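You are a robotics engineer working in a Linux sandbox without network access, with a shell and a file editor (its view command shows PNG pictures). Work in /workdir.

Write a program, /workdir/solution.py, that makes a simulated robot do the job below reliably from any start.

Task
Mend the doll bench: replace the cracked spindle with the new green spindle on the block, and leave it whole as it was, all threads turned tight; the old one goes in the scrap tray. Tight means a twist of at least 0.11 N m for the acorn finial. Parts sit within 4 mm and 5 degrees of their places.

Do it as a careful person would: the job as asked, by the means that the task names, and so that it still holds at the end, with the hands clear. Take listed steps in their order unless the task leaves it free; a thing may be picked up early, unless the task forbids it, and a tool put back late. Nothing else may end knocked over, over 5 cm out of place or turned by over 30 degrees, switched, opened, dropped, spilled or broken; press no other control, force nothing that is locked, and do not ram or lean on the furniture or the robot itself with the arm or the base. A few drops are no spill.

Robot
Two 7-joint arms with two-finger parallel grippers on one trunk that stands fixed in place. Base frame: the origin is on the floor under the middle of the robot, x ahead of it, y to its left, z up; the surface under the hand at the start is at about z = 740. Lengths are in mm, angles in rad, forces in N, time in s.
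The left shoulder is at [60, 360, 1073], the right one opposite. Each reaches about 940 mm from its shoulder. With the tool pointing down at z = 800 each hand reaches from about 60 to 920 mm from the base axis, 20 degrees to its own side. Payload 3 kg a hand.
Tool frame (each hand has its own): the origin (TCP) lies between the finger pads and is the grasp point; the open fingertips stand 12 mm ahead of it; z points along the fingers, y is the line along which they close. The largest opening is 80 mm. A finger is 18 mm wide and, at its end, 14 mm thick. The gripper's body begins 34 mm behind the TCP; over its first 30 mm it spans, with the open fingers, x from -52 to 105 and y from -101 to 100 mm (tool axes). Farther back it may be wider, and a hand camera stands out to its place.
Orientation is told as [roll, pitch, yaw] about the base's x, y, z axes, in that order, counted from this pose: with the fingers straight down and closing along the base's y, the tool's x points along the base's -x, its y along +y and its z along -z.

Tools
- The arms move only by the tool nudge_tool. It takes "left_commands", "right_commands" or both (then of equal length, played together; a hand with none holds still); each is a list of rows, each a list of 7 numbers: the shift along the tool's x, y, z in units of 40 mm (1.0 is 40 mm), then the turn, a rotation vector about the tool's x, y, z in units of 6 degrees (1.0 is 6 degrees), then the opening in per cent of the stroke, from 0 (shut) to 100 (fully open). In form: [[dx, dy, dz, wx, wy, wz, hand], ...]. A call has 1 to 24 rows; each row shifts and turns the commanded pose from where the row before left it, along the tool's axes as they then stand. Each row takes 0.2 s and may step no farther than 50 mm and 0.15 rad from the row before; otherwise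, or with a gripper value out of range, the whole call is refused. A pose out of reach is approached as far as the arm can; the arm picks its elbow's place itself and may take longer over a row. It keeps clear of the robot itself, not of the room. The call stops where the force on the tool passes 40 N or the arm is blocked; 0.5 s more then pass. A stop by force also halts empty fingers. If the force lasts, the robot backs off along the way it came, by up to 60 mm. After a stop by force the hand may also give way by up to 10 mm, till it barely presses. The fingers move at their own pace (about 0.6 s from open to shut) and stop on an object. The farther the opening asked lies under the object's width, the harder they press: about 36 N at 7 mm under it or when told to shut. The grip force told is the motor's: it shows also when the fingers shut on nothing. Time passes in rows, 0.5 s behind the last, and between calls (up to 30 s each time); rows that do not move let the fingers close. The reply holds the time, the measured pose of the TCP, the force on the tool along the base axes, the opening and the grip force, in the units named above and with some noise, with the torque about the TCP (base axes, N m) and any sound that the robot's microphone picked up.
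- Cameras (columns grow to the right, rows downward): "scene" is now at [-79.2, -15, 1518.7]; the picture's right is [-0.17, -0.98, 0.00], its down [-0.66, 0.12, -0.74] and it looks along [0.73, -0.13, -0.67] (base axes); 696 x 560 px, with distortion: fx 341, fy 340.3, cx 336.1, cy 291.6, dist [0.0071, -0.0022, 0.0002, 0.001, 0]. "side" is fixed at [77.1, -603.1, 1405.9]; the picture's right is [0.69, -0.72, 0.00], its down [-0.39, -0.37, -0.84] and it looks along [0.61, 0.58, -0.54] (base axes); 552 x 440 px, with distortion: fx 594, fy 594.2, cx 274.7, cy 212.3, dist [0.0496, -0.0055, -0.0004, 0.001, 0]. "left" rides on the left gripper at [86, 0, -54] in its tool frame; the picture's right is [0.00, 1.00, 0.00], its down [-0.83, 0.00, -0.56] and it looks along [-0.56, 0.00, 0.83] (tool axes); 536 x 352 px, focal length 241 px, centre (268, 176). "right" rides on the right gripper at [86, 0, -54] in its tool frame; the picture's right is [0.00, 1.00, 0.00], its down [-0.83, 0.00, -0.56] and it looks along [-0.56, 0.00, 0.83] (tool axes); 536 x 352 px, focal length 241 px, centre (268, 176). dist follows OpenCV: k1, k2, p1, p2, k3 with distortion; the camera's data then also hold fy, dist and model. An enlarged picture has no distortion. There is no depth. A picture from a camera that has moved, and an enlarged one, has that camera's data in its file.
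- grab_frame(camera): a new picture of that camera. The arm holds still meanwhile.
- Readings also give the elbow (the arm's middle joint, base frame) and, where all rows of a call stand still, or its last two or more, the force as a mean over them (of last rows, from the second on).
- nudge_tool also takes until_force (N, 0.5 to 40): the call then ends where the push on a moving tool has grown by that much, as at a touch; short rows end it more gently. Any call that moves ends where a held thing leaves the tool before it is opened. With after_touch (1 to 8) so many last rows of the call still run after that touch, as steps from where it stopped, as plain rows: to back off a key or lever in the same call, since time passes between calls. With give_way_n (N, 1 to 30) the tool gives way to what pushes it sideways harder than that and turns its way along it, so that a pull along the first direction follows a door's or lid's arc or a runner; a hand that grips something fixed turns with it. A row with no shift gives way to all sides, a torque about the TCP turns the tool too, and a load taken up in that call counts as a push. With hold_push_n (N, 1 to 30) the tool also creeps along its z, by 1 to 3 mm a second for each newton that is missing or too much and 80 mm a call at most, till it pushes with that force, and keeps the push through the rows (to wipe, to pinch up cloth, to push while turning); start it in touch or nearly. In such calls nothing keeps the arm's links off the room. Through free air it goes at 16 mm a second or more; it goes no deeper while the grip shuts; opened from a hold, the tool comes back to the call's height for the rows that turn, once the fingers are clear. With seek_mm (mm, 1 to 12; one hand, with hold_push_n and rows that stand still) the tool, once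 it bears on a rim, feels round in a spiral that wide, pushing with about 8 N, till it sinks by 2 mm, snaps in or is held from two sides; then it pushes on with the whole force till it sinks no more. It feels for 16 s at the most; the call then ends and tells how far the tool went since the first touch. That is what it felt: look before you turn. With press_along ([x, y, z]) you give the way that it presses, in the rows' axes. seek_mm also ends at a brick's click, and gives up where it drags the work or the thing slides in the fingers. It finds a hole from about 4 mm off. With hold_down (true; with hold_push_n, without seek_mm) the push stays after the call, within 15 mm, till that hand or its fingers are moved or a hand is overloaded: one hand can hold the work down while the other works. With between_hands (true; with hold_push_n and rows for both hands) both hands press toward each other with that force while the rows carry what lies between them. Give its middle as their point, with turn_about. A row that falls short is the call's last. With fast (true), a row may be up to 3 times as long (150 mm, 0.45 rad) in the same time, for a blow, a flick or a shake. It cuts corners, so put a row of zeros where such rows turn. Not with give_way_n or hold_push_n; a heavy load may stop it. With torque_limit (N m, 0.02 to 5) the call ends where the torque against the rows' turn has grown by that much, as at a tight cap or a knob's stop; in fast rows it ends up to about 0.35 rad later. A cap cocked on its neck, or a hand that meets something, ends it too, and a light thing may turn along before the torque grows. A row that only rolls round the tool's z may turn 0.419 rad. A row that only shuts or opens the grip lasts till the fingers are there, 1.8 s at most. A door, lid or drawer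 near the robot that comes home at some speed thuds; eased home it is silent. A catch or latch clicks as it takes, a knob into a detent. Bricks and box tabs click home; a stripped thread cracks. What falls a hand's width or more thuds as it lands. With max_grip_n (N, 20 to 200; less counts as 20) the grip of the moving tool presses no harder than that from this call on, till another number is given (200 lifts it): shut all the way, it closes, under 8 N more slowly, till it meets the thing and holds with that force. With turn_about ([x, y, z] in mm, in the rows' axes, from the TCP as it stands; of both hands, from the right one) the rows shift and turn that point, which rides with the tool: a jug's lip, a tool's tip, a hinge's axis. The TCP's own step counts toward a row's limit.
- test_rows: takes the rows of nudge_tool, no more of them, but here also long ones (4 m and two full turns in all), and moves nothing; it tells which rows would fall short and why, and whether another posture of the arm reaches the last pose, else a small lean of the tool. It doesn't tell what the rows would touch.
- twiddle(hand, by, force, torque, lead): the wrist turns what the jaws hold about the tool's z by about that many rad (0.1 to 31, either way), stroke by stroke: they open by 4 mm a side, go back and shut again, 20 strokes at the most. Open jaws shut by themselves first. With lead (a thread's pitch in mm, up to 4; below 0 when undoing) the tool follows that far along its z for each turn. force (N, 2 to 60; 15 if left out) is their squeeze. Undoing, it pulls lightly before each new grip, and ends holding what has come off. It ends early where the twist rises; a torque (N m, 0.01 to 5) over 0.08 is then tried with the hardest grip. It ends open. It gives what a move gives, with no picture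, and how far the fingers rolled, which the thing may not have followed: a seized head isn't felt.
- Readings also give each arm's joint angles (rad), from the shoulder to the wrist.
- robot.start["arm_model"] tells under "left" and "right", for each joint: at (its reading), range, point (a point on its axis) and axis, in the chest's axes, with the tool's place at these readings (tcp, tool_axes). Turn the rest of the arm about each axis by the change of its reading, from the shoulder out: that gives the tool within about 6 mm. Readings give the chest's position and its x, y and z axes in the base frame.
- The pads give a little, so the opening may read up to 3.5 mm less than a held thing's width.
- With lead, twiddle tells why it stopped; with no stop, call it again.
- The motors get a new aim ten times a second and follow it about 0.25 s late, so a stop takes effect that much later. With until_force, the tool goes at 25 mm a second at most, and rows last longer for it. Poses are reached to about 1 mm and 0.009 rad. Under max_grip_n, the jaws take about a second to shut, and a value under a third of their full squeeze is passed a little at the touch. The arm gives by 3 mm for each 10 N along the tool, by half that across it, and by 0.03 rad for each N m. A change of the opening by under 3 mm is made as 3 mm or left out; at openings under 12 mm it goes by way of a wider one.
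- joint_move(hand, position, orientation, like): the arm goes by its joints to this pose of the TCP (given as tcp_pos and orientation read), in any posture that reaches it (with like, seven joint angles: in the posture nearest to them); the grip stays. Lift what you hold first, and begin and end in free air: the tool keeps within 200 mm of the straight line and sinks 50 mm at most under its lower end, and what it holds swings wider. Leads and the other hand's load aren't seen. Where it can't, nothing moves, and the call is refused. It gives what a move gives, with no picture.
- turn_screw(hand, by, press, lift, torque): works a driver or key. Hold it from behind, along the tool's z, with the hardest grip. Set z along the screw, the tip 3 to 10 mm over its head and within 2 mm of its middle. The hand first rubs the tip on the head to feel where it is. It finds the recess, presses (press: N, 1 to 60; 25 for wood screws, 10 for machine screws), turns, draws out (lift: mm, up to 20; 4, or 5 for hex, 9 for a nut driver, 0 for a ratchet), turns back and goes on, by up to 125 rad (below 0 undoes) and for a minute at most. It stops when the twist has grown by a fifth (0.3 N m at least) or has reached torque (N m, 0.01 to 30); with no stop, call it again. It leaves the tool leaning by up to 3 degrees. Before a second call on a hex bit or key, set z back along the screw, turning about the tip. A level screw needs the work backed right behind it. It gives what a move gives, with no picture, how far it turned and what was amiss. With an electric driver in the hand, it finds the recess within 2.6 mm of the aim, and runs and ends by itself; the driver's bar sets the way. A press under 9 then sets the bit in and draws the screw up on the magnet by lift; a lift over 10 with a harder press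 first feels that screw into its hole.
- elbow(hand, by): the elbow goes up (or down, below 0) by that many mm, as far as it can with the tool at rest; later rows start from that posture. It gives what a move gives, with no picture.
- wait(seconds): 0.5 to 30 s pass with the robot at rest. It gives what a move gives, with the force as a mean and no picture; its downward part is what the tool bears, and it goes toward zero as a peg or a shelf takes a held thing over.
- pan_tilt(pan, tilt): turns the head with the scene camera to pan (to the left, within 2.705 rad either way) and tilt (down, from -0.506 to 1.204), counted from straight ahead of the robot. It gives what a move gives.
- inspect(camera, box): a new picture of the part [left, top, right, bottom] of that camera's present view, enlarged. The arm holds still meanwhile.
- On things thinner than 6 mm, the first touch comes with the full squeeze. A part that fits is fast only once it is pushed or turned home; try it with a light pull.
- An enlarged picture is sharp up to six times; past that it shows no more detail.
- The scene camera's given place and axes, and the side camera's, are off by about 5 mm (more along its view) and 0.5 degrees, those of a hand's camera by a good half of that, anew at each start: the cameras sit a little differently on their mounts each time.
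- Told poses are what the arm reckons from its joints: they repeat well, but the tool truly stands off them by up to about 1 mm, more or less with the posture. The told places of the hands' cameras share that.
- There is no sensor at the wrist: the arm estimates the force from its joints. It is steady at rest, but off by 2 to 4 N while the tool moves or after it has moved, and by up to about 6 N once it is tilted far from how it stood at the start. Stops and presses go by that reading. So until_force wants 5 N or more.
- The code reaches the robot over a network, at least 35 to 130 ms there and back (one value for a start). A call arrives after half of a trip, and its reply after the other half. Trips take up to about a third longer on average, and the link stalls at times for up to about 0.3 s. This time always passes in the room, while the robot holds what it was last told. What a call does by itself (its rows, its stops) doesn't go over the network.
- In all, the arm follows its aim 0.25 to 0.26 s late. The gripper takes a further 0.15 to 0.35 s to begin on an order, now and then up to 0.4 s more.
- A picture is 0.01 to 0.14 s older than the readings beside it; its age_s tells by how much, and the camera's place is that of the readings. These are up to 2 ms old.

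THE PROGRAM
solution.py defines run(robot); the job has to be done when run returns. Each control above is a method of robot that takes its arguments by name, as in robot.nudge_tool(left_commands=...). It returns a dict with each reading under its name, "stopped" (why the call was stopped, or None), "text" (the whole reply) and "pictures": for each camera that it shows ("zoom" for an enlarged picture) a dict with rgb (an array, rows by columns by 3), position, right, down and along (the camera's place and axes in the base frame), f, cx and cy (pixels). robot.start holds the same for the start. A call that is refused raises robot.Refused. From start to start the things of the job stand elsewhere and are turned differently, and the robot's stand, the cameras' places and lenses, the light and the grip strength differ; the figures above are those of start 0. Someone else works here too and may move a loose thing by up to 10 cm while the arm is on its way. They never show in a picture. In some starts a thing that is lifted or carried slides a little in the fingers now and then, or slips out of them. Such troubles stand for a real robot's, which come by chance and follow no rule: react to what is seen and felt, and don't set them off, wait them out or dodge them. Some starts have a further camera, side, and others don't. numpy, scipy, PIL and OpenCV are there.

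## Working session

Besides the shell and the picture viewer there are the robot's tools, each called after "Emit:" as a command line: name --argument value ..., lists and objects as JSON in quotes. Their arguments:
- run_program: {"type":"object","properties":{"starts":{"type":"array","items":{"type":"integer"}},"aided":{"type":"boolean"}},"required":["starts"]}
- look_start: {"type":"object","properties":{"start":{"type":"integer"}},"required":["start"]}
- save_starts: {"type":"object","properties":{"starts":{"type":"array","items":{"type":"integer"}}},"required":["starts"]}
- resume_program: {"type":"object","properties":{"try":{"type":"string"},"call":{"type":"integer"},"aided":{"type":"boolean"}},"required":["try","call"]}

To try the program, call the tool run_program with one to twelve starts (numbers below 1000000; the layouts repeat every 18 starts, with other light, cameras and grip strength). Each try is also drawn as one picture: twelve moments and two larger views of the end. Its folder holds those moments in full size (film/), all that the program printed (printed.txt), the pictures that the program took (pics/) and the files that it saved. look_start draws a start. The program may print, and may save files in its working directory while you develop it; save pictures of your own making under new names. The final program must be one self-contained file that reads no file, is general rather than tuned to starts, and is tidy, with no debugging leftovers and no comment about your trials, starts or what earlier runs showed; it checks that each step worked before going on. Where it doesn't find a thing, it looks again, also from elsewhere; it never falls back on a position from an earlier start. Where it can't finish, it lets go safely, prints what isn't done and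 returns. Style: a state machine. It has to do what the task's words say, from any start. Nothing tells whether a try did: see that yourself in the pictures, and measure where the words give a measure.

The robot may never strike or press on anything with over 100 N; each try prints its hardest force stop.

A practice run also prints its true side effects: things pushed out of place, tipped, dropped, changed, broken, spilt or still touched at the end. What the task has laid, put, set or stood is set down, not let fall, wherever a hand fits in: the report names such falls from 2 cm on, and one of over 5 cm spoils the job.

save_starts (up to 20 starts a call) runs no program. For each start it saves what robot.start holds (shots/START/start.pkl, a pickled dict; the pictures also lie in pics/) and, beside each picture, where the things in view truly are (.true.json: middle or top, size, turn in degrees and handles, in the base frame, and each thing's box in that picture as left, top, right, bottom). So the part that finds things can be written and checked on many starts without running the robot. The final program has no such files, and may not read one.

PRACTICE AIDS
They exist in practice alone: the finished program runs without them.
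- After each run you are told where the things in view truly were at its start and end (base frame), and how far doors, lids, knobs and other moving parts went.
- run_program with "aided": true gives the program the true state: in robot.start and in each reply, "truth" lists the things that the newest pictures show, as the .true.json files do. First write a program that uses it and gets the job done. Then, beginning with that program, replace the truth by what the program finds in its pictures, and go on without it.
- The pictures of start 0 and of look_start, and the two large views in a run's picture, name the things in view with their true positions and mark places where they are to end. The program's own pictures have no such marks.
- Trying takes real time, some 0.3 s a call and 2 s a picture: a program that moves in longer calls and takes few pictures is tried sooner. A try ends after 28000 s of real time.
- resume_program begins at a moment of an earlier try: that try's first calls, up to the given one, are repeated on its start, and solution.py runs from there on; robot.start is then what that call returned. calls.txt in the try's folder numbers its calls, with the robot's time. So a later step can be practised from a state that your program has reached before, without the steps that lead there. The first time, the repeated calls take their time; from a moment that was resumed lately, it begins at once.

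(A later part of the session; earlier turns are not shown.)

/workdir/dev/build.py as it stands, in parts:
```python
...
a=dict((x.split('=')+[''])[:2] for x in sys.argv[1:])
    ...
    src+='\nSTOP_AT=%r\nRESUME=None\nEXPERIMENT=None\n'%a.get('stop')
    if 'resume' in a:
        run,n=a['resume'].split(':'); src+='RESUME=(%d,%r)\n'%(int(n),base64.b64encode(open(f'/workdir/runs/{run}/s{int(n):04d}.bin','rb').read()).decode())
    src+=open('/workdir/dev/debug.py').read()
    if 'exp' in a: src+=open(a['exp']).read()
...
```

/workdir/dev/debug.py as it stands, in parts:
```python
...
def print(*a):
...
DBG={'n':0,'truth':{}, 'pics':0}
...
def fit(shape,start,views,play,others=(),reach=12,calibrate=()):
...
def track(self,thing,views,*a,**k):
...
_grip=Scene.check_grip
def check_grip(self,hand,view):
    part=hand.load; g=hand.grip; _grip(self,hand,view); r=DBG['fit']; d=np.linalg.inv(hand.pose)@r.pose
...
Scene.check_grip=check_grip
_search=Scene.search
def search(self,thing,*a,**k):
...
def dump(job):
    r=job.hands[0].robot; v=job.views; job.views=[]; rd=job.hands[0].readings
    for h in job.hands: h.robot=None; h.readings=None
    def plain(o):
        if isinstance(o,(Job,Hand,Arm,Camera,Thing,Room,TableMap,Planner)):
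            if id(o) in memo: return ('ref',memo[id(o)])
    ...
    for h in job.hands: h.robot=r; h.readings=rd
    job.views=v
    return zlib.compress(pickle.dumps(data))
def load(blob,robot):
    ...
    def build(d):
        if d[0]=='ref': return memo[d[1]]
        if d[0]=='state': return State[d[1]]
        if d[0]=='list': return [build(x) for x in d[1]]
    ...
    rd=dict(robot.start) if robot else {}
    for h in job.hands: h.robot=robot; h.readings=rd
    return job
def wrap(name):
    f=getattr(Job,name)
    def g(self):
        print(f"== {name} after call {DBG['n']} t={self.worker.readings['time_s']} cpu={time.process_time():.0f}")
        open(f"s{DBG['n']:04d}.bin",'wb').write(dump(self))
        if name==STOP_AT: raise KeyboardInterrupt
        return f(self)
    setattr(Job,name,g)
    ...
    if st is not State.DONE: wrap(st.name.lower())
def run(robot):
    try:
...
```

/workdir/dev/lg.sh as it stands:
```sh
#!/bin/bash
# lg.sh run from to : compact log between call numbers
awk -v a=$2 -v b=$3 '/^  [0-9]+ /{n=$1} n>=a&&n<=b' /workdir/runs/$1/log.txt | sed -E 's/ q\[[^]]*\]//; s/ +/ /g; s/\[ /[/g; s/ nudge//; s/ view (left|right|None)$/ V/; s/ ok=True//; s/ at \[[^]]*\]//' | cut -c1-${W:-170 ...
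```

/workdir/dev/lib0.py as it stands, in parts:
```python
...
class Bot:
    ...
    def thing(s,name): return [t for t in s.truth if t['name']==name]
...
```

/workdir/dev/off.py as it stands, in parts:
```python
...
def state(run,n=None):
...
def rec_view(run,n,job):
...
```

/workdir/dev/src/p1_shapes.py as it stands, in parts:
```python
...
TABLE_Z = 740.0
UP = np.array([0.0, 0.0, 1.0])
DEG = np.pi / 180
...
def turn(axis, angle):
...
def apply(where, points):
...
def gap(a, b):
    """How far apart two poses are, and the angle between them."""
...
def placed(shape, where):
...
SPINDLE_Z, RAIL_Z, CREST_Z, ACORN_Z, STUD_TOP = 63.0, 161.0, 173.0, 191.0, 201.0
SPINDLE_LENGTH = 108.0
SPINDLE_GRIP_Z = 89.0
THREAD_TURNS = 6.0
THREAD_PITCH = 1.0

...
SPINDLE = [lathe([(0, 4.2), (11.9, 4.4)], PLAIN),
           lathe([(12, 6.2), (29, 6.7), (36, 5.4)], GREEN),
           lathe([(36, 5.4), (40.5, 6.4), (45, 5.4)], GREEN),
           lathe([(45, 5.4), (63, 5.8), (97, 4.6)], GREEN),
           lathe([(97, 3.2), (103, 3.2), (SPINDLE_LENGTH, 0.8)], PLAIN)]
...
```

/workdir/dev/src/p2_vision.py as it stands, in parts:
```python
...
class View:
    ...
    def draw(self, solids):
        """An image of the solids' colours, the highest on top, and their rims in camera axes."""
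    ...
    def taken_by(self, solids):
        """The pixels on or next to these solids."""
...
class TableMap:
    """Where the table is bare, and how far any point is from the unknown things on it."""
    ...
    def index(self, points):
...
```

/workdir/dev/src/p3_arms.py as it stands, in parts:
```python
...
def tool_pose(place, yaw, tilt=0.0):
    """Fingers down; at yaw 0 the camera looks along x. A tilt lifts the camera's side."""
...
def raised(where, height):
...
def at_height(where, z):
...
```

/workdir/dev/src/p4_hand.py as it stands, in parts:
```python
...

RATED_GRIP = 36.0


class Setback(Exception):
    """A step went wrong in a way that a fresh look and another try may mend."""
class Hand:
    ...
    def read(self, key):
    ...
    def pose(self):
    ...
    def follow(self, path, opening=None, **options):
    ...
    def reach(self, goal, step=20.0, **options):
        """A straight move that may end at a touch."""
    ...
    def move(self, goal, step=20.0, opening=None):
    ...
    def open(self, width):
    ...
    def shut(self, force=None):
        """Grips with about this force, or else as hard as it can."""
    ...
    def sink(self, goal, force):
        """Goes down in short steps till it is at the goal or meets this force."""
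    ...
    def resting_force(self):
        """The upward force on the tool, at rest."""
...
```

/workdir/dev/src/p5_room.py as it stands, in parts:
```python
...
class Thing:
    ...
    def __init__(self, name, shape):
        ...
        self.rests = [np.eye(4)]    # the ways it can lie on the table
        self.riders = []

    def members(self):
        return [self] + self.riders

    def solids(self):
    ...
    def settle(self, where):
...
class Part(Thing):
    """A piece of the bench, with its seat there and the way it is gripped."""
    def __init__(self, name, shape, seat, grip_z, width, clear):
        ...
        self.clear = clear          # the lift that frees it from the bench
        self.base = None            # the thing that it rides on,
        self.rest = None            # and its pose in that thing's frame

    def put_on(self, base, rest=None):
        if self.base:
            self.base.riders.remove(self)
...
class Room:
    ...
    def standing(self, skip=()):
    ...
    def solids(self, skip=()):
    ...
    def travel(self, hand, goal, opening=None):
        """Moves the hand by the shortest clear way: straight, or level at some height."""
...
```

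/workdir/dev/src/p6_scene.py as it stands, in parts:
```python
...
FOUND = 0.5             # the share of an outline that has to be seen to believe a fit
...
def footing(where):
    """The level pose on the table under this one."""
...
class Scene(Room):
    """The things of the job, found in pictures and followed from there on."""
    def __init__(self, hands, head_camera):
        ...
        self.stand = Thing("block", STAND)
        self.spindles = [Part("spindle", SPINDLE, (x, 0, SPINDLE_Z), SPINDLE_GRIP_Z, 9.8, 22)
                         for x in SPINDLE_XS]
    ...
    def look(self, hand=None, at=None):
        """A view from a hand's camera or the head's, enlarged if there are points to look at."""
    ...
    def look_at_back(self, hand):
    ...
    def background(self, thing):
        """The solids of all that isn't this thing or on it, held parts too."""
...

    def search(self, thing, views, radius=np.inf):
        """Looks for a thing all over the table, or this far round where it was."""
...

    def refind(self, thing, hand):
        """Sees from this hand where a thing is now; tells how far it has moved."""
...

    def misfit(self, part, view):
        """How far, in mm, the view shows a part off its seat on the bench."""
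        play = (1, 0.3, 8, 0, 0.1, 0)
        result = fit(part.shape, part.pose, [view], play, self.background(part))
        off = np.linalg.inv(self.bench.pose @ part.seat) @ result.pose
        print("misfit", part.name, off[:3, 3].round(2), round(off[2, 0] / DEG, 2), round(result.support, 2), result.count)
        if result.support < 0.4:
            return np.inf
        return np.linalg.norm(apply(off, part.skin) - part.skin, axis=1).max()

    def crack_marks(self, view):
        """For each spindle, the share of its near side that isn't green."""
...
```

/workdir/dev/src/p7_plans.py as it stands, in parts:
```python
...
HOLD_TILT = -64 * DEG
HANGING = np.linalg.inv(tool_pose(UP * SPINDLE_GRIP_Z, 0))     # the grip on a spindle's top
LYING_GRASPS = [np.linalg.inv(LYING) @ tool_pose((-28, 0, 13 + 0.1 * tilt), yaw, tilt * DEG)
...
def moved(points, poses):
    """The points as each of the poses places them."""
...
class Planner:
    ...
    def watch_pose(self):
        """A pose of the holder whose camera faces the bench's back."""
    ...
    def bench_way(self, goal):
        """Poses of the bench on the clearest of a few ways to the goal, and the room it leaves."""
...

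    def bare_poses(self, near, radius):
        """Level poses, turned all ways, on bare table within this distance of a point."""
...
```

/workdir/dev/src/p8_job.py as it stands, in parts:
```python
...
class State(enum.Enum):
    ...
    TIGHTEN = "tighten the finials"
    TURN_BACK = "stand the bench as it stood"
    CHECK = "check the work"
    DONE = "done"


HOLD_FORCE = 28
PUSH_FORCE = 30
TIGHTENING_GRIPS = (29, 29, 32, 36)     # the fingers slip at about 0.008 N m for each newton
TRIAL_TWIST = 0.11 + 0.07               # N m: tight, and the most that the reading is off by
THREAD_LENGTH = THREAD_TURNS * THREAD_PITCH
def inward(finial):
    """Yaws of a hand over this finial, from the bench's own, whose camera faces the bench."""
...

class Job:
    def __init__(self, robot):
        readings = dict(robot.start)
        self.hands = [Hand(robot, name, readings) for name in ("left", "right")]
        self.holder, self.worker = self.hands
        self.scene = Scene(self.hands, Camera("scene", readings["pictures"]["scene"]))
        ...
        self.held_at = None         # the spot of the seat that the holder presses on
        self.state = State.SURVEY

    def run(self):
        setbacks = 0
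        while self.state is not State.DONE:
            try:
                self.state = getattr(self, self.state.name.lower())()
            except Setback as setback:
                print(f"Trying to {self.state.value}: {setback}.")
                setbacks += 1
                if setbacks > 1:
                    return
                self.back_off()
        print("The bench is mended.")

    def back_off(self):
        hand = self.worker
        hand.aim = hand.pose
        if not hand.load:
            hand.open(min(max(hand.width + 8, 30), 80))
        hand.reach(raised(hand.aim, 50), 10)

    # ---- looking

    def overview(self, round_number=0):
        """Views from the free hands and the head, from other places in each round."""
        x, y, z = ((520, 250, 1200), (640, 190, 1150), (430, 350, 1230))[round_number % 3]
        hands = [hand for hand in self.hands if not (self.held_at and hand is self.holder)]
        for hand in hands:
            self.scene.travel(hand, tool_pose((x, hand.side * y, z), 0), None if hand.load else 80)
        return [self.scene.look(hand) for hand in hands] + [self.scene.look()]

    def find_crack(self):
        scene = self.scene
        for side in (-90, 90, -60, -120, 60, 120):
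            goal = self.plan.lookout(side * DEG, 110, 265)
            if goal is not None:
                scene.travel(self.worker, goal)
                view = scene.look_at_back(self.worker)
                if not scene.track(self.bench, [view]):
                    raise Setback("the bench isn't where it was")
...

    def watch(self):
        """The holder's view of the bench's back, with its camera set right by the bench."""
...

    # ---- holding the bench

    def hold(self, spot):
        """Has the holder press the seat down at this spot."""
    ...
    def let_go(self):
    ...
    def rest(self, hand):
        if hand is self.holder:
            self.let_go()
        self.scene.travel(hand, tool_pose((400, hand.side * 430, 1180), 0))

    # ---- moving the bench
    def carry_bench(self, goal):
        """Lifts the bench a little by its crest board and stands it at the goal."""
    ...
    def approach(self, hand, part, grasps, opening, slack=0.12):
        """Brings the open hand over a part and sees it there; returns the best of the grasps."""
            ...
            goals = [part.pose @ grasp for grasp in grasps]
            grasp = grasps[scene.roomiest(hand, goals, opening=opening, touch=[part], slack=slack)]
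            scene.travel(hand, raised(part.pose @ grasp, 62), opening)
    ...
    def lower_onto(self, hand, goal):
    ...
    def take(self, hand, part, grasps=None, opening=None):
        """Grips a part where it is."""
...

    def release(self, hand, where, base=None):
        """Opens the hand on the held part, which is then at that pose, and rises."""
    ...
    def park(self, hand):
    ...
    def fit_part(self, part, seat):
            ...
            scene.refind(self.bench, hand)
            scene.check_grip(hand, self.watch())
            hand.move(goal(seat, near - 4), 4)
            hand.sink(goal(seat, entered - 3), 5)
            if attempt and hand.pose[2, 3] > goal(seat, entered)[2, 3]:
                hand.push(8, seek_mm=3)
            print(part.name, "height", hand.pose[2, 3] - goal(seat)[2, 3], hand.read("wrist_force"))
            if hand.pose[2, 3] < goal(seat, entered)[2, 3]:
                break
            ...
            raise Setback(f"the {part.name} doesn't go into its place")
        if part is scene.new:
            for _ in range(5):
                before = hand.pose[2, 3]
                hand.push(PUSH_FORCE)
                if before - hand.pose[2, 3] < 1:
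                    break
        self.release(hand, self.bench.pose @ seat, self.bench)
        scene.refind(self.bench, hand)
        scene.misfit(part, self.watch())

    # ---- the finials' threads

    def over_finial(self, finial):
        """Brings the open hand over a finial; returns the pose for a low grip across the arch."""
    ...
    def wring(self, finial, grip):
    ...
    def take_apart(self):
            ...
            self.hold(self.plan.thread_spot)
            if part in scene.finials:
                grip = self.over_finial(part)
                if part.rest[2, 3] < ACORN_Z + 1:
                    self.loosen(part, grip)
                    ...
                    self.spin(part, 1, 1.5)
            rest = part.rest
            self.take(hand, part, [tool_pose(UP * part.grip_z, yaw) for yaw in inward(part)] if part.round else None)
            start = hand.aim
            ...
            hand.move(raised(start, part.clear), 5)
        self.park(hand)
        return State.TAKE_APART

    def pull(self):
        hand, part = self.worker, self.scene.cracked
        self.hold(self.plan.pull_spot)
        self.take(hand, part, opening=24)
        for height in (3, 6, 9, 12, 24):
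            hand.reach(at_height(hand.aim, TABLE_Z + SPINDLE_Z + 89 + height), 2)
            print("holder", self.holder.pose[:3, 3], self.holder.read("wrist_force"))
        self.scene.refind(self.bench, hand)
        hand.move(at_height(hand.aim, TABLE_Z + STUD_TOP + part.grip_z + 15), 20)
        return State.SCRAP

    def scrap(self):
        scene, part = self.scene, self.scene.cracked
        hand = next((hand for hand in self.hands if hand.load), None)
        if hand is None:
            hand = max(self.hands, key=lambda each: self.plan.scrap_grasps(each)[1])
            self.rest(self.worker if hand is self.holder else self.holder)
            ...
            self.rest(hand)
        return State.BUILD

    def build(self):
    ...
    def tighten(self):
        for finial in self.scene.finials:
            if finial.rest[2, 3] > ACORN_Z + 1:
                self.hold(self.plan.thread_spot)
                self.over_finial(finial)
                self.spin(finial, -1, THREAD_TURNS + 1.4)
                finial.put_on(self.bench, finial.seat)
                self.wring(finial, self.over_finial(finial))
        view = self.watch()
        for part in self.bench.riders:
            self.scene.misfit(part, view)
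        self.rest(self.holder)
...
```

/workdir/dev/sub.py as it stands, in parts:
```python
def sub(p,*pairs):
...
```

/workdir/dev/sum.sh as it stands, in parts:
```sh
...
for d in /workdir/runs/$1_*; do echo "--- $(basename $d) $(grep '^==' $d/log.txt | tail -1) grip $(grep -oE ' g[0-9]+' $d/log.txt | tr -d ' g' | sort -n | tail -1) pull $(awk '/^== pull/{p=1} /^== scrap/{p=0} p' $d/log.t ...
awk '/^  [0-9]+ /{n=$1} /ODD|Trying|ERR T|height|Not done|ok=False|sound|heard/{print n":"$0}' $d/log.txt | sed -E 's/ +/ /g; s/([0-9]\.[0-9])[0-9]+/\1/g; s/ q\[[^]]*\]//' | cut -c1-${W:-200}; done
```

```bash
cd /workdir; grep -n "STRETCHED" dev/src/*.py; ls runs | tail -5; grep -hE 'misfit|watch ' runs/02[0-3]_start13/log.txt | cut -c1-140 | tail -30
```

```text
dev/src/p3_arms.py:9:STRETCHED = (0.6, 0.15)     # the least that elbow and wrist are kept bent
dev/src/p3_arms.py:88:        slack[:, [3, 5]] = np.minimum(slack[:, [3, 5]], joints[:, [3, 5]] - STRETCHED)
028_start1011
029_start1011
030_start1011
031_start1011
032_start1011
watch 0.97 379 [ 1.18  1.8  -3.92  0.    0.   -0.  ]
watch 0.96 379 [ 1.17  2.23 -4.07  0.    0.   -0.  ]
watch 0.95 435 [ 1.33  2.21 -3.83  0.    0.   -0.  ]
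misfit new spindle [-0.13 -0.02 -0.94] 0.21 0.97 167
watch 0.96 433 [ 1.35  2.38 -3.84  0.    0.   -0.  ]
watch 0.96 450 [ 1.45  2.36 -3.85  0.    0.   -0.  ]
watch 0.99 570 [ 1.25  1.28 -4.19  0.    0.   -0.  ]
misfit rail [-0.2   0.14 -0.12] -0.03 0.99 321
watch 0.99 569 [ 1.23  1.3  -4.21  0.    0.   -0.  ]
watch 0.99 571 [ 1.33  1.2  -4.26  0.    0.   -0.  ]
watch 0.98 674 [ 1.14  1.29 -3.99  0.    0.   -0.  ]
misfit crest board [ 0.31  0.23 -0.08] 0.0 0.99 246
watch 0.98 674 [ 1.03  1.21 -4.03  0.    0.   -0.  ]
watch 0.97 683 [ 1.52  1.2  -3.82  0.    0.   -0.  ]
watch 0.97 721 [ 1.57  1.39 -3.91  0.    0.   -0.  ]
misfit finial [0.19 0.06 5.76] 0.37 1.0 103
watch 0.97 720 [ 1.72  1.36 -3.94  0.    0.   -0.  ]
watch 0.96 726 [ 1.15  1.45 -4.97  0.   -0.   -0.  ]
watch 0.96 766 [ 0.64  1.87 -4.21  0.    0.   -0.  ]
misfit finial [-0.15  0.16  5.72] 0.76 1.0 103
watch 0.98 762 [ 1.82  1.79 -4.11  0.    0.   -0.  ]
misfit spindle [-0.18  0.05 -2.11] -0.02 0.97 157
misfit spindle [-0.1   0.05 -2.51] -0.05 0.91 164
misfit spindle [ 0.    0.04 -2.44] -0.11 0.92 165
misfit new spindle [-0.06  0.02 -2.87] 0.08 0.9 163
misfit rail [-0.04  0.05  0.  ] -0.07 0.99 146
misfit crest board [ 0.1   0.16 -0.12] -0.05 0.94 233
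misfit finial [-0.22  0.06 -0.04] 0.19 0.98 103
misfit finial [ 0.11  0.08 -0.2 ] -0.54 1.0 103
```

```bash
cd /workdir; cat > /tmp/e2.py <<'EOF'
exec(open('/workdir/dev/sub.py').read())
sub('p5','''        self.riders = []

    def members''','''        self.riders = []
        self.base = None            # the thing that it rides on,
        self.rest = None            # and its pose in that thing's frame

    def members''','''        self.base = None            # the thing that it rides on,
        self.rest = None            # and its pose in that thing's frame

    def put_on''','''
    def put_on''')
sub('p6','''    def search(self, thing''','''    def showing(self, thing, view):
        """The share of a thing's place in the view that has its colours; 1 if little is in view."""
        labels = view.draw(placed(thing.whole(), thing.pose))[0]
        labels[view.taken_by(self.background(thing)) | view.masked] = 0
        shown = np.concatenate([match[labels == colour] for colour, match in view.match.items()])
        return shown.mean() if len(shown) > 150 else 1.0

    def search(self, thing''')
EOF
python3 /tmp/e2.py; cat > /tmp/t2.py <<'EOF'
exec(open('/workdir/dev/off.py').read())
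import collections
for run in ('027_start1008','027_start1009','027_start1010','027_start1011','023_start13'):
    job=state(run); sc=job.scene; R=collections.defaultdict(list); t0=time.time(); cnt=0
    for t in sc.things:
        if not hasattr(t,'base'): t.base=t.rest=None
    for f in sorted(glob.glob(f'/workdir/runs/{run}/v*.pkl')):
        n=int(f[-8:-4])
        if n<16: continue
        try: v,rgb,r=rec_view(run,n,job)
        except Exception as e: print('skip',n,e); continue
        cnt+=1
        for t in sc.standing():
            if t.base is None: R[t.name].append((round(float(sc.showing(t,v)),2),n))
    print(run,round((time.time()-t0)/cnt,2),{k:sorted(x)[:3] for k,x in R.items()})
EOF
python3 /tmp/t2.py
```

```text
027_start1008 0.03 {'bench': [(0.57, 76), (0.85, 117), (0.9, 35)], 'tray': [(0.79, 28), (0.83, 17), (0.83, 26)], 'block': [(0.47, 146), (0.72, 126), (0.78, 35)], 'finial': [(0.65, 79), (0.65, 105), (0.67, 153)], 'crest board': [(0.84, 153), (0.87, 141), (0.87, 146)], 'rail': [(0.61, 161), (0.8, 153), (0.94, 146)]}
027_start1009 0.03 {'bench': [(0.83, 77), (0.9, 37), (0.91, 65)], 'tray': [(0.03, 143), (0.08, 114), (0.22, 134)], 'block': [(0.8, 16), (0.8, 80), (0.81, 72)], 'finial': [(0.66, 107), (0.69, 80), (0.73, 136)], 'crest board': [(0.79, 136), (0.86, 134), (1.0, 143)], 'rail': [(0.92, 148)]}
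027_start1010 0.04 {'bench': [(0.84, 77), (0.86, 119), (0.91, 81)], 'tray': [(0.12, 64), (0.15, 35), (0.37, 114)], 'block': [(0.23, 142), (0.58, 148), (0.76, 107)], 'finial': [(0.67, 81), (0.67, 107), (0.73, 133)], 'crest board': [(0.82, 135), (0.83, 157), (0.85, 165)], 'rail': [(0.9, 148), (1.0, 157), (1.0, 165)]}
027_start1011 0.03 {'bench': [(0.82, 117), (0.9, 76), (0.91, 64)], 'tray': [(0.87, 16), (0.89, 28), (0.91, 26)], 'block': [(0.73, 131), (0.77, 126), (0.77, 145)], 'finial': [(0.69, 117), (0.79, 105), (0.8, 79)], 'crest board': [(0.85, 133), (0.87, 145), (0.88, 140)], 'rail': [(0.93, 145), (1.0, 152), (1.0, 160)]}
023_start13 0.03 {'bench': [(0.32, 278), (0.85, 188), (0.91, 423)], 'cracked spindle': [(0.57, 188)], 'rail': [(0.68, 217), (0.69, 229), (0.71, 228)], 'crest board': [(0.75, 216), (0.78, 227), (0.79, 212)], 'finial': [(0.75, 217), (0.75, 293), (0.78, 212)], 'tray': [(0.54, 257), (0.55, 255), (0.7, 227)], 'block': [(0.7, 204), (0.79, 293), (0.8, 207)]}
```

```bash
cd /workdir; cat > /tmp/e2.py <<'EOF'
exec(open('/workdir/dev/sub.py').read())
between('p6','    def showing(','    def search(','''    def vacancy(self, thing, view):
        """The share of a thing's place in the view that shows bare table; 0 if little is in view."""
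        place = np.isin(view.draw(placed(thing.whole(), thing.pose))[0], list(view.match))
        place &= ~view.taken_by(self.background(thing)) & ~view.masked
        return view.wood[place].mean() if place.sum() > 150 else 0.0

''')
EOF
python3 /tmp/e2.py; sed -i 's/round(float(sc.showing(t,v)),2)/round(float(sc.vacancy(t,v)),2)/; s/sorted(x)\[:3\]/sorted(x)[-2:]/' /tmp/t2.py; cat >> /tmp/t2.py <<'EOF'
    R=collections.defaultdict(list)
    for f in sorted(glob.glob(f'/workdir/runs/{run}/v*.pkl'))[8::2]:
        v,rgb,r=rec_view(run,int(f[-8:-4]),job)
        for t in sc.standing():
            if t.base is None:
                p=t.pose; t.settle(pose((-50,50,0))@p); x=sc.vacancy(t,v); t.settle(p)
                if x>0: R[t.name].append(x)
    print('   shifted',{k:np.percentile(x,[10,50,90]).round(2).tolist() for k,x in R.items()})
EOF
python3 /tmp/t2.py
```

```text
027_start1008 0.03 {'bench': [(0.14, 117), (0.32, 76)], 'tray': [(0.11, 26), (0.14, 28)], 'block': [(0.38, 126), (0.7, 146)], 'finial': [(0.3, 153), (0.31, 79)], 'crest board': [(0.01, 141), (0.01, 146)], 'rail': [(0.1, 161), (0.16, 153)]}
   shifted {'bench': [0.27, 0.6, 0.72], 'tray': [0.12, 0.18, 0.51], 'block': [0.65, 0.88, 0.95], 'finial': [1.0, 1.0, 1.0], 'crest board': [0.91, 1.0, 1.0], 'rail': [1.0, 1.0, 1.0]}
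027_start1009 0.03 {'bench': [(0.03, 18), (0.15, 77)], 'tray': [(0.83, 114), (0.95, 143)], 'block': [(0.1, 80), (0.1, 107)], 'finial': [(0.27, 80), (0.3, 107)], 'crest board': [(0.0, 148), (0.02, 134)], 'rail': [(0.05, 148)]}
   shifted {'bench': [0.23, 0.54, 0.65], 'tray': [0.11, 0.43, 0.61], 'block': [0.11, 0.74, 0.82], 'finial': [1.0, 1.0, 1.0], 'crest board': [1.0, 1.0, 1.0], 'rail': [1.0, 1.0, 1.0]}
027_start1010 0.03 {'bench': [(0.07, 133), (0.13, 119)], 'tray': [(0.22, 119), (0.47, 114)], 'block': [(0.3, 148), (0.78, 142)], 'finial': [(0.28, 107), (0.29, 81)], 'crest board': [(0.0, 183), (0.03, 133)], 'rail': [(0.0, 183), (0.06, 148)]}
   shifted {'bench': [0.29, 0.63, 0.81], 'tray': [0.29, 0.55, 0.79], 'block': [0.59, 0.64, 0.8], 'finial': [1.0, 1.0, 1.0], 'crest board': [1.0, 1.0, 1.0], 'rail': [1.0, 1.0, 1.0]}
027_start1011 0.03 {'bench': [(0.03, 163), (0.16, 117)], 'tray': [(0.06, 28), (0.08, 16)], 'block': [(0.12, 79), (0.13, 105)], 'finial': [(0.18, 105), (0.27, 117)], 'crest board': [(0.01, 140), (0.01, 145)], 'rail': [(0.0, 163), (0.06, 145)]}
   shifted {'bench': [0.26, 0.41, 0.69], 'tray': [0.29, 0.45, 0.6], 'block': [0.72, 0.85, 0.88], 'finial': [0.86, 0.92, 0.98], 'crest board': [0.97, 1.0, 1.0]}
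023_start13 0.03 {'bench': [(0.1, 188), (0.65, 278)], 'cracked spindle': [(0.36, 188)], 'rail': [(0.21, 229), (0.24, 217)], 'crest board': [(0.1, 216), (0.1, 252)], 'finial': [(0.2, 217), (0.21, 293)], 'tray': [(0.21, 255), (0.24, 257)], 'block': [(0.14, 204), (0.16, 232)]}
   shifted {'bench': [0.08, 0.12, 0.62], 'crest board': [0.79, 0.9, 1.0], 'finial': [1.0, 1.0, 1.0], 'tray': [0.39, 0.54, 0.67], 'rail': [0.93, 0.93, 0.93], 'block': [0.7, 0.74, 0.82]}
```

```bash
cd /workdir; cat dev/show.py | head -30; python3 dev/show.py 027_start1009 143 114; cp pics/show.png pics/show_a.png; python3 dev/show.py 023_start13 278; grep -E "^  (11[0-4]|14[0-3]) " runs/027_start1009/log.txt | cut -c1-90
```

```text
"""show.py run n n n : overlays of the things as believed"""
exec(open('/workdir/dev/off.py').read())
run=sys.argv[1]; job=state(run); ims=[]
for n in sys.argv[2:]:
    v,rgb,r=rec_view(run,int(n),job); sol=job.scene.solids()
    for h in job.hands:
        if h.load: sol+=placed(h.load.shape,h.pose@h.grip)
    im=overlay(v,rgb,sol,s=min(700/rgb.shape[1],460/rgb.shape[0])); cv2.putText(im,n,(5,20),0,0.7,(255,255,255),2); ims.append(im)
cv2.imwrite('/workdir/pics/show.png',grid(ims,2))
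  110 nudge r t281 n4 [469.1,-240.3,958.3] e[0.2,0.6,0.3] y10.7 t-0.1 F[1.5,0.9,-0.3] Tz0.
  111 wait r t282 n0 [469.1,-240.3,958.3] e[0.2,0.6,0.3] y10.7 t-0.1 F[1.5,0.9,-0.4] Tz0.0
  112 nudge r t284 n5 [469.0,-240.2,973.5] e[0.1,0.7,0.5] y10.7 t-0.1 F[3.0,1.2,-1.1] Tz-0
  113 nudge r t289 n15 [500.9,-419.1,787.0] e[0.3,0.9,0.8] y-0.0 t0.1 F[0.6,-1.0,0.0] Tz0.
  114 view right
  140 wait r t328 n0 [555.1,-225.5,919.6] e[-0.4,-0.5,-0.4] y10.7 t-0.0 F[-4.2,0.6,-1.9] T
  141 nudge r t330 n10 [554.7,-225.4,963.5] e[-0.8,-0.4,0.5] y10.6 t-0.1 F[-0.2,-0.3,-3.0]
  142 nudge r t335 n17 [739.7,-500.0,784.6] e[0.2,0.3,0.1] y30.1 t-0.0 F[0.7,0.1,-1.1] Tz0
  143 view right
```

View /workdir/pics/show_a.png

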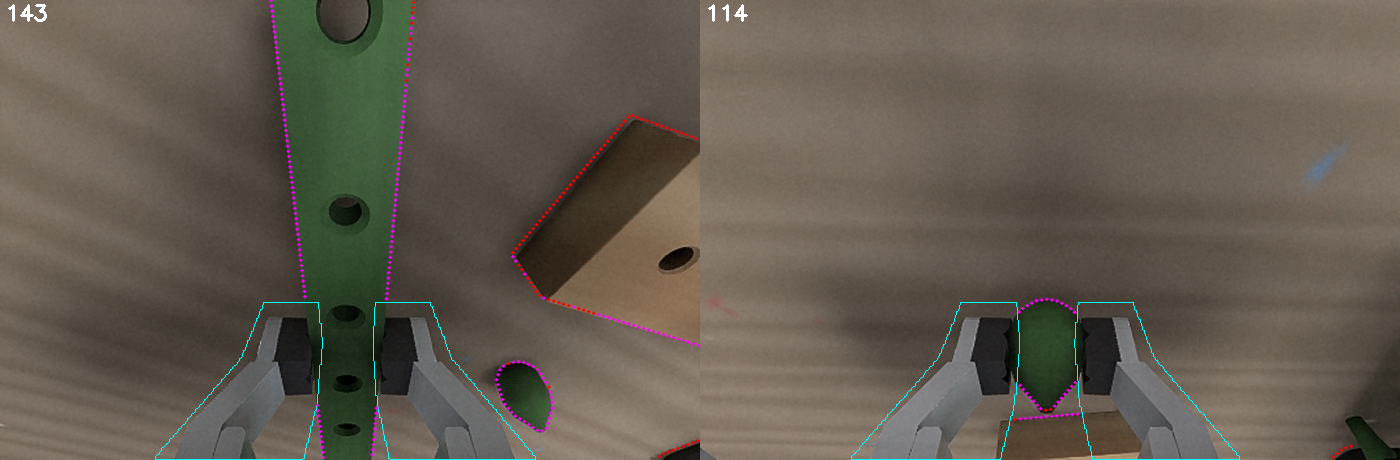

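```bash
cd /workdir; cat > /tmp/e3.py <<'EOF'
exec(open('/workdir/dev/sub.py').read())
between('p6','    def vacancy(','    def search(','')
between('p6','    def refind(','    def check_grip(','''    def locate(self, thing, views, radius):
        """Finds a thing where it was or, with what it stands on, this far from there."""
        if self.track(thing, views):
            return True
        carrier = self.stand if thing.base is self.stand else thing
        before = carrier.pose
        if self.search(carrier, views, radius) and self.track(thing, views):
            return True
        carrier.settle(before)
        return False

    def refind(self, thing, hand):
        """Sees from this hand where a thing is now; tells how far it has moved."""
        before = thing.pose
        view = self.look(hand)
        if hand.load:
            self.check_grip(hand, view)
        if not self.locate(thing, [view], 130):
            raise Setback(f"the {thing.name} isn't where it was")
        shift, angle = gap(before, thing.pose)
        return shift + 100 * angle

''')
between('p6','    def misfit(','    def crack_marks(','''    def misfit(self, part, view):
        """How far, in mm, the view shows a part off the pose it is taken to have."""
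        result = fit(part.shape, part.pose, [view], (1, 0.3, 8, 0, 0.1, 0), self.background(part))
        if result.support < 0.4:
            return np.inf
        off = np.linalg.inv(part.pose) @ result.pose
        return np.linalg.norm(apply(off, part.skin) - part.skin, axis=1).max()

''')
sub('p6','''Part("spindle", SPINDLE, (x, 0, SPINDLE_Z), SPINDLE_GRIP_Z, 9.8, 22)''','''Part("spindle", SPINDLE, (x, 0, SPINDLE_Z), PULL_GRIP_Z, 10.8, 22)''')
sub('p1','''SPINDLE_GRIP_Z = 89.0
''','''SPINDLE_GRIP_Z = 89.0
PULL_GRIP_Z = 76.0      # the palm is just clear of the spindle's tip
''')
sub('p7','HANGING = np.linalg.inv(tool_pose(UP * SPINDLE_GRIP_Z, 0))     # the grip on a spindle\'s top','HANGING = np.linalg.inv(tool_pose(UP * PULL_GRIP_Z, 0))     # the grip on a pulled spindle',
'''    def bare_poses(''','''    def home_pose(self, first):
        """The nearest pose to its first one that the bench can be brought to."""
        shifts = sorted(itertools.product(range(-100, 101, 20), range(-100, 101, 20), [0]),
                        key=np.linalg.norm)
        goals = (pose(shift) @ first for shift in shifts)
        return next((goal for goal in goals if self.bench_way(goal)[1] > 4), self.scene.bench.pose)

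    def bare_poses(''')

sub('p8','''    TURN_BACK = "stand the bench as it stood"
    CHECK = "check the work"
    DONE = "done"
''','''    INSPECT = "check that all parts sit right"
    TURN_BACK = "stand the bench as it stood"
    LEAVE = "take the hands away"
    RECOVER = "find out how things stand"
    DONE = "done"
''','''HOLD_FORCE = 28
''','''MOST_SETBACKS = 14
HOLD_FORCE = 28
''','''TIGHTENING_GRIPS =''','''CANTS = (3, -4, 5.5, -2.5, 4, -6, 7)    # degrees; pads that are canted bite on a spindle
SEATED = 3.5
TIGHTENING_GRIPS =''')
between('p8','        self.state = State.SURVEY\n','    # ---- looking','''        self.state = State.SURVEY
        self.interrupted = None     # the state to go on with after a recovery

    def run(self):
        setbacks = 0
        while self.state is not State.DONE:
            try:
                self.state = getattr(self, self.state.name.lower())()
            except self.failures as setback:
                print(f"Trying to {self.state.value}: {setback}.")
                if self.state is not State.RECOVER:
                    self.state, self.interrupted = State.RECOVER, self.state
                setbacks += 1
                if setbacks > MOST_SETBACKS:
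                    return self.give_up()
        print("The bench is mended.")

    def back_off(self, hand):
        """Frees a hand from what it was at; a part that it has lost is taken to lie under it."""
        hand.aim = hand.pose
        if hand.load and abs(hand.width - hand.load.width) > 4:
            hand.load.pose = footing(hand.pose) @ hand.load.rests[0]
            hand.load = None
        if hand is self.holder and self.held_at:
            return self.let_go()
        if not hand.load:
            hand.open(min(max(hand.width + 8, 24), 80))
        if hand.aim[2, 3] < 1100:
            hand.reach(raised(hand.aim, 50), 10)

    def give_up(self):
        steps = [lambda: self.back_off(self.worker), lambda: self.back_off(self.holder)]
        steps += [lambda hand=hand: self.park(hand) for hand in self.hands if hand.load]
        steps += [lambda: self.rest(self.worker), lambda: self.rest(self.holder)]
        for step in steps:
            try:
                step()
            except self.failures as setback:
                print(f"Letting go: {setback}.")
        states = list(State)
        left = states[states.index(self.interrupted):states.index(State.LEAVE)]
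        print("Not done:", "; ".join(state.value for state in left) or State.LEAVE.value)

''')
sub('p8','''        readings = dict(robot.start)
''','''        readings = dict(robot.start)
        self.failures = (Setback, robot.Refused)
''')
between('p8','    def overview(','    def find_crack(','''    def overview(self, round_number):
        """Views from the hands and the head, from other places in each round."""
        x, y, z = ((520, 250, 1200), (640, 190, 1150), (430, 350, 1230))[round_number % 3]
        for hand in sorted(self.hands, key=lambda each: each.side * each.aim[1, 3]):
            self.scene.travel(hand, tool_pose((x, hand.side * y, z), 0), None if hand.load else 80)
        return [self.scene.look(hand) for hand in self.hands] + [self.scene.look()]

''')
between('p8','    def watch(self):','    # ---- holding the bench','''    def stand_by(self):
        """Brings the holder to where it sees the bench's back."""
        self.let_go()
        goal = self.plan.watch_pose()
        if gap(self.holder.aim, goal)[0] > 25:
            self.scene.travel(self.holder, goal, 80)

    def watch(self):
        """The holder's view of the bench's back, with its camera set right by the bench."""
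        self.stand_by()
        view = self.scene.look_at_back(self.holder)
        result = fit(self.bench.whole(), self.bench.pose, [view], np.zeros(6),
                     self.scene.background(self.bench), 12, [self.holder.camera])
        if result.support < FOUND:
            raise Setback("the bench isn't where it was")
        return view

''')
sub('p8','''opening=opening, touch=[part], slack=slack)]''','''opening=opening, skip=[part], slack=slack)]''',
'''            print(part.name, "height", hand.pose[2, 3] - goal(seat)[2, 3], hand.read("wrist_force"))
''','',
'''        self.release(hand, self.bench.pose @ seat, self.bench)
        scene.refind(self.bench, hand)
        scene.misfit(part, self.watch())
''','''        self.release(hand, self.bench.pose @ seat, self.bench)
        scene.refind(self.bench, hand)
        if part is not scene.new and scene.misfit(part, self.watch()) > SEATED:
            self.take_off(part)
            raise Setback(f"the {part.name} doesn't sit right")
''','''    def release(self, hand''','''    def take_off(self, part):
        """Lifts a loose part off the bench."""
        hand, rest = self.worker, part.rest
        grasps = [tool_pose(UP * part.grip_z, yaw) for yaw in inward(part)] if part.round else None
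        self.take(hand, part, grasps)
        start = hand.aim
        stop = hand.reach(raised(start, 5), 2)
        if stop or hand.resting_force() < -9:
            hand.reach(start, 2)
            hand.load = None
            part.put_on(self.bench, rest)
            raise Setback(f"the {part.name} doesn't come off")
        hand.move(raised(start, part.clear), 5)

    def release(self, hand''',
'''            if part in scene.finials:
                grip = self.over_finial(part)''','''            if part in scene.finials:
                grip = self.over_finial(part)''')
between('p8','            rest = part.rest\n            self.take(hand, part, [tool','        self.park(hand)\n        return State.TAKE_APART','''            self.take_off(part)
''')
between('p8','    def pull(self):','    def scrap(self):','''    def pull(self):
        hand, part = self.worker, self.scene.cracked
        for cant in CANTS:
            if part.base is not self.bench:
                break
            self.hold(self.plan.pull_spot)
            grasp = self.approach(hand, part, part.grasps(), 24)
            self.draw_out(part, part.pose @ grasp, cant * DEG)
        if part.base is self.bench:
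            raise Setback("the spindle is stuck")
        if hand.load:
            hand.move(at_height(hand.aim, TABLE_Z + STUD_TOP + part.grip_z + 20), 20)
            self.scene.refind(self.bench, hand)
        return State.SCRAP

''')
sub('p8','''    def release(self, hand''','''    def draw_out(self, part, goal, cant):
        """One pull on a spindle, from the height at which the palm meets its tip."""
        hand = self.worker
        self.lower_onto(hand, raised(goal, 11))
        hand.sink(goal, 5)
        start = at_height(goal, hand.pose[2, 3] + 0.5)
        hand.move(start)
        hand.shut()
        cant *= np.sign(start[:3, 1] @ self.bench.pose[:3, 1])
        canted = start @ pose(PAD_MIDDLE) @ turn("x", cant) @ pose(-PAD_MIDDLE)
        stop = hand.follow([canted] + [raised(canted, h) for h in np.arange(0, 22.6, 1.25)])
        force = hand.resting_force()
        if not stop and force > -7 and abs(hand.width - part.width) < 2:
            hand.load, hand.grip = part, HANGING
            part.put_on(None)
        else:
            hand.open(24)
            hand.move(raised(goal, 62))

    def release(self, hand''')
sub('p4','RATED_GRIP = 36.0\n','RATED_GRIP = 36.0\nPAD_MIDDLE = np.array([0.0, 0.0, 3.5])\n')
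sub('p8','''        hand = next((hand for hand in self.hands if hand.load), None)
        if hand is None:''','''        if part.base is scene.tray:
            return State.BUILD
        hand = next((hand for hand in self.hands if hand.load), None)
        if hand is None:''','''        if hand is self.holder:
            self.rest(hand)
        return State.BUILD
''','''        return State.BUILD
''','''            self.watch()
            self.take(hand, part)
            hand.move(raised(hand.aim, 25), 5)
''','''            if part is scene.new:
                self.rest(self.holder)
            self.take(hand, part)
            hand.move(raised(hand.aim, 25), 5)
        self.stand_by()
''')
between('p8','        view = self.watch()\n        for part in self.bench.riders:','def run(robot):','''        return State.INSPECT

    def inspect(self):
        scene = self.scene
        scene.refind(self.bench, self.worker)
        view = self.watch()
        for part in (scene.new, scene.rail, scene.crest):
            if scene.misfit(part, view) > SEATED + 1.5:
                raise Setback(f"the {part.name} is out of its place")
        for finial in scene.finials:
            if scene.misfit(finial, view) > 1.3:
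                finial.put_on(self.bench, raised(finial.seat, THREAD_LENGTH))
                self.interrupted = State.TIGHTEN
                raise Setback("a finial isn't down on the crest board")
        return State.TURN_BACK

    def turn_back(self):
        self.rest(self.holder)
        self.carry_bench(self.plan.home_pose(self.first_pose))
        return State.LEAVE

    def leave(self):
        self.rest(self.worker)
        return State.DONE

    def recover(self):
        scene = self.scene
        self.back_off(self.worker)
        self.back_off(self.holder)
        if scene.cracked is None:
            return State.SURVEY
        missing = [thing for thing in scene.standing() if thing.base is None]
        for round_number in range(3):
            views = self.overview(round_number)
            missing = [thing for thing in missing if not scene.track(thing, views, 8)]
            missing = [thing for thing in missing if not scene.locate(thing, views, 150)]
            missing = [thing for thing in missing if not scene.locate(thing, views, np.inf)]
            if not missing:
                scene.map = TableMap(views, scene.solids())
                return self.interrupted
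        raise Setback(f"the {missing[0].name} isn't to be seen")


''')
sub('p8','''                self.interrupted = State.TIGHTEN
                raise Setback("a finial isn't down on the crest board")
        return State.TURN_BACK
''','''        return State.TIGHTEN if any(map(unscrewed, scene.finials)) else State.TURN_BACK
''','''                if part.rest[2, 3] < ACORN_Z + 1:''','''                if not unscrewed(part):''',
'''        for finial in self.scene.finials:
            if finial.rest[2, 3] > ACORN_Z + 1:
                self.hold(self.plan.thread_spot)
                self.over_finial(finial)
                self.spin(finial, -1, THREAD_TURNS + 1.4)
                finial.put_on(self.bench, finial.seat)
                self.wring(finial, self.over_finial(finial))
''','''        for finial in self.scene.finials:
            if finial not in self.tight:
                self.hold(self.plan.thread_spot)
                if unscrewed(finial):
                    self.over_finial(finial)
                    self.spin(finial, -1, THREAD_TURNS + 1.4)
                    finial.put_on(self.bench, finial.seat)
                self.wring(finial, self.over_finial(finial))
                self.tight.append(finial)
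''','''        self.state = State.SURVEY
''','''        self.tight = []             # the finials that have stood the trial twist
        self.state = State.SURVEY
''','''                finial.put_on(self.bench, raised(finial.seat, THREAD_LENGTH))
        return State.TIGHTEN if any(map(unscrewed, scene.finials)) else State.TURN_BACK
''','''                finial.put_on(self.bench, raised(finial.seat, THREAD_LENGTH))
                self.tight.remove(finial)
                return State.TIGHTEN
        return State.TURN_BACK
''','''class Job:
''','''def unscrewed(finial):
    return finial.rest[2, 3] > ACORN_Z + 1


class Job:
''')
s=open('/workdir/dev/debug.py').read()
s=s.replace("_search=Scene.search",'''_misfit=Scene.misfit
def misfit(self,part,view):
    x=_misfit(self,part,view); r=DBG['fit']; off=np.linalg.inv(part.pose)@r.pose
    print(f"    misfit {part.name} {x:.1f} {off[:3,3]} {off[2,0]/DEG:.1f} s{r.support:.2f} n{r.count}"); return x
Scene.misfit=misfit
_search=Scene.search''').replace("for h in job.hands: h.robot=None; h.readings=None\n","for h in job.hands: h.robot=None; h.readings=None\n    fl=job.failures; job.failures=None\n").replace("    job.views=v\n","    job.views=v; job.failures=fl\n")
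s=s.replace("    for h in job.hands: h.robot=robot; h.readings=rd\n    return job","    for h in job.hands: h.robot=robot; h.readings=rd\n    job.failures=(Setback,robot.Refused) if robot else (Setback,)\n    job.__dict__.setdefault('tight',[]); job.__dict__.setdefault('interrupted',None)\n    for t in job.scene.things: t.__dict__.setdefault('base',None); t.__dict__.setdefault('rest',None)\n    for t in job.scene.spindles: t.grip_z,t.width=PULL_GRIP_Z,10.8\n    return job")
s=s.replace("if d[0]=='state': return State[d[1]]","if d[0]=='state': return State[{'CHECK':'LEAVE'}.get(d[1],d[1])]")
s=s.replace("        if name==STOP_AT: raise KeyboardInterrupt\n","        DBG[name]=DBG.get(name,0)+1\n        if name==STOP_AT or DBG.get('recover',0)>MAXREC: raise KeyboardInterrupt\n")
open('/workdir/dev/debug.py','w').write(s)
s=open('/workdir/dev/build.py').read()
s=s.replace("    if 'resume' in a:","    src+='MAXREC=%s\\n'%a.get('rec',99)\n    if 'resume' in a:")
open('/workdir/dev/build.py','w').write(s)
EOF
python3 /tmp/e3.py && python3 dev/build.py resume=027_start1011:145 rec=2 && grep -n "def rest" -A6 dev/src/p8_job.py
```

```text
170:    def rest(self, hand):
171-        if hand is self.holder:
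172-            self.let_go()
173-        self.scene.travel(hand, tool_pose((400, hand.side * 430, 1180), 0))
174-
175-    # ---- moving the bench
176-
```

Emit:
resume_program --try "runs/027_start1011" --call 145 --aided true

```text
start 1011: the program ran to its end; ended at 380 s after 38 calls; force stops 0; side effects: doll cracked is still touched; picture: runs/033_start1011/film.png
truly, at the start (base frame, mm): doll bench seat middle [677.0, -32.0, 841.0], turned -133.0 degrees; green spindle middle [736.0, -17.0, 857.0], turned -133.0 degrees; green spindle middle [712.0, -42.0, 857.0], turned -133.0 degrees; green spindle middle [682.0, -189.0, 806.0], turned -95.0 degrees; green spindle middle [665.0, -91.0, 857.0], turned -133.0 degrees; spindle rail middle [700.0, -55.0, 907.0], turned -133.0 degrees; yellow crest board middle [700.0, -54.0, 933.0], turned -133.0 degrees; acorn finial middle [761.0, 9.0, 946.0], turned -133.0 degrees; acorn finial middle [640.0, -118.0, 946.0], turned -133.0 degrees; cracked spindle middle [689.0, -67.0, 857.0], turned -133.0 degrees; doll scrap top [691.0, 202.0, 744.0], turned -129.0 degrees; block middle [680.0, -217.0, 752.0], turned -95.0 degrees
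truly, at the end (base frame, mm): doll bench seat middle [616.0, -33.0, 841.0], turned -160.0 degrees; green spindle middle [675.0, -46.0, 857.0], turned -160.0 degrees; green spindle middle [644.0, -57.0, 857.0], turned -160.0 degrees; green spindle middle [682.0, -189.0, 806.0], turned -95.0 degrees; green spindle middle [580.0, -81.0, 857.0], turned -160.0 degrees; spindle rail middle [660.0, -460.0, 746.0], turned -150.0 degrees; yellow crest board middle [719.0, -340.0, 760.0], turned -150.0 degrees; acorn finial middle [580.0, -220.0, 756.0], turned 97.0 degrees; acorn finial middle [560.0, -300.0, 756.0], turned 161.0 degrees; cracked spindle middle [521.0, -250.0, 1177.0], turned 151.0 degrees; doll scrap top [691.0, 202.0, 744.0], turned -129.0 degrees
Trying to lay the cracked spindle in the tray: the right hand has no clear way to [703. 218. 905.].
Trying to lay the cracked spindle in the tray: the right hand has no clear way to [703. 218. 905.].
Trying to lay the cracked spindle in the tray: the right hand has no clear way to [703. 218. 905.].
```

```bash
cd /workdir; sed -i 's/ODD|Trying|ERR T|height|/ODD|Trying|ERR T|misfit|Letting|/' dev/sum.sh; dev/sum.sh 033; W=130 dev/lg.sh 033_start1011 151 166
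```

```text
--- 033_start1011 == recover after call 183 t=380.4 cpu=3 grip 27 pull -0.1
168:Trying to lay the cracked spindle in the tray: the right hand has no clear way to [703. 218. 905.].
176:Trying to lay the cracked spindle in the tray: the right hand has no clear way to [703. 218. 905.].
183:Trying to lay the cracked spindle in the tray: the right hand has no clear way to [703. 218. 905.].
 151 r t334 n18 [612.6,-69.2,940.5] e[-0.2,-0.1,-0.5] y51.1 t0.2 F[-0.8,-0.2,1.5] Tz0.03 w24.1 g0.1 
 152 V
 track bench s0.78 n175 moved [0.11 0.11 0. ] -0.01 ERR [-0.08 -0.94] 0.12
 153 r t336 n7 [612.3,-69.3,889.9] e[-0.5,-0.1,-0.1] y51.1 t0.2 F[-1.0,-0.3,1.2] Tz-0.14 w24.1 g0.0 
 154 r t337 n2 [612.7,-69.3,886.2] e[-0.1,-0.1,-0.1] y51.1 t0.2 F[-1.3,-1.5,1.7] Tz0.01 w24.1 g0.2 
 155 r t338 n2 [612.6,-69.3,882.2] e[-0.2,-0.1,-0.5] y51.1 t0.2 F[-0.6,-1.1,2.4] Tz-0.01 w24.1 g0.0 
 156 r t339 n2 [612.6,-68.9,879.0] e[-0.2,0.3,0.0] y51.1 t0.2 F[0.6,-1.7,1.8] Tz0.04 w24.1 g0.1 
 157 r t340 n2 [612.5,-69.0,878.8] e[-0.3,0.2,-0.7] y51.1 t0.2 F[0.4,-1.6,1.5] Tz0.06 w24.1 g0.1 
 158 r t341 n2 [612.4,-69.3,879.3] e[-0.4,-0.1,-0.2] y51.1 t0.2 F[0.7,-2.6,1.5] Tz0.03 w10.7 g26.7 
 159 r t346 n21 [612.5,-69.1,901.2] e[-0.4,0.3,-0.8] y51.1 t-0.0 F[0.4,0.0,1.6] Tz0.01 w10.5 g26.9 
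 160 wait r t347 n0 [612.5,-69.1,901.1] e[-0.4,0.3,-0.9] y51.1 t-0.0 F[0.4,0.0,1.6] Tz0.02 w10.5 g27.1 
 161 r t350 n8 [612.7,-68.6,1036.3] e[-0.2,0.8,-0.7] y51.0 t0.1 F[-1.6,-0.6,1.9] Tz-0.03 w10.5 g26.7 
 162 V
 grip cracked spindle right s0.84 n110 shift [-2.7 0.03 2.49] pitch -1.0 foot [-3.99 0.03 2.48] used=True ERR [-3.01 0.34 1.17] ti
 track bench s0.88 n141 moved [1.38 -1.01 0. ] -0.81 ERR [0.32 -0.78] -0.14
== scrap after call 162 t=349.6 cpu=1
 163 l t351 n4 [619.4,-37.9,832.4] e[-2.2,1.7,-12.9] y-69.2 t-63.8 F[0.1,1.7,1.6] Tz-0.16 w24.4 g0.1 
 164 l t352 n3 [621.7,-39.2,845.5] e[0.1,0.4,0.2] y-69.2 t-65.3 F[0.0,1.5,-0.9] Tz-0.25 w24.4 g0.0 
 165 l t354 n5 [592.2,30.9,844.7] e[-0.4,-0.3,-0.3] y-69.9 t-64.1 F[1.2,0.6,2.5] Tz-0.29 w24.4 g0.1 
 166 l t356 n5 [578.7,68.6,944.7] e[-0.2,-0.1,-0.3] y-69.7 t-64.1 F[0.9,3.8,1.0] Tz-0.34 w24.4 g0.1 
```

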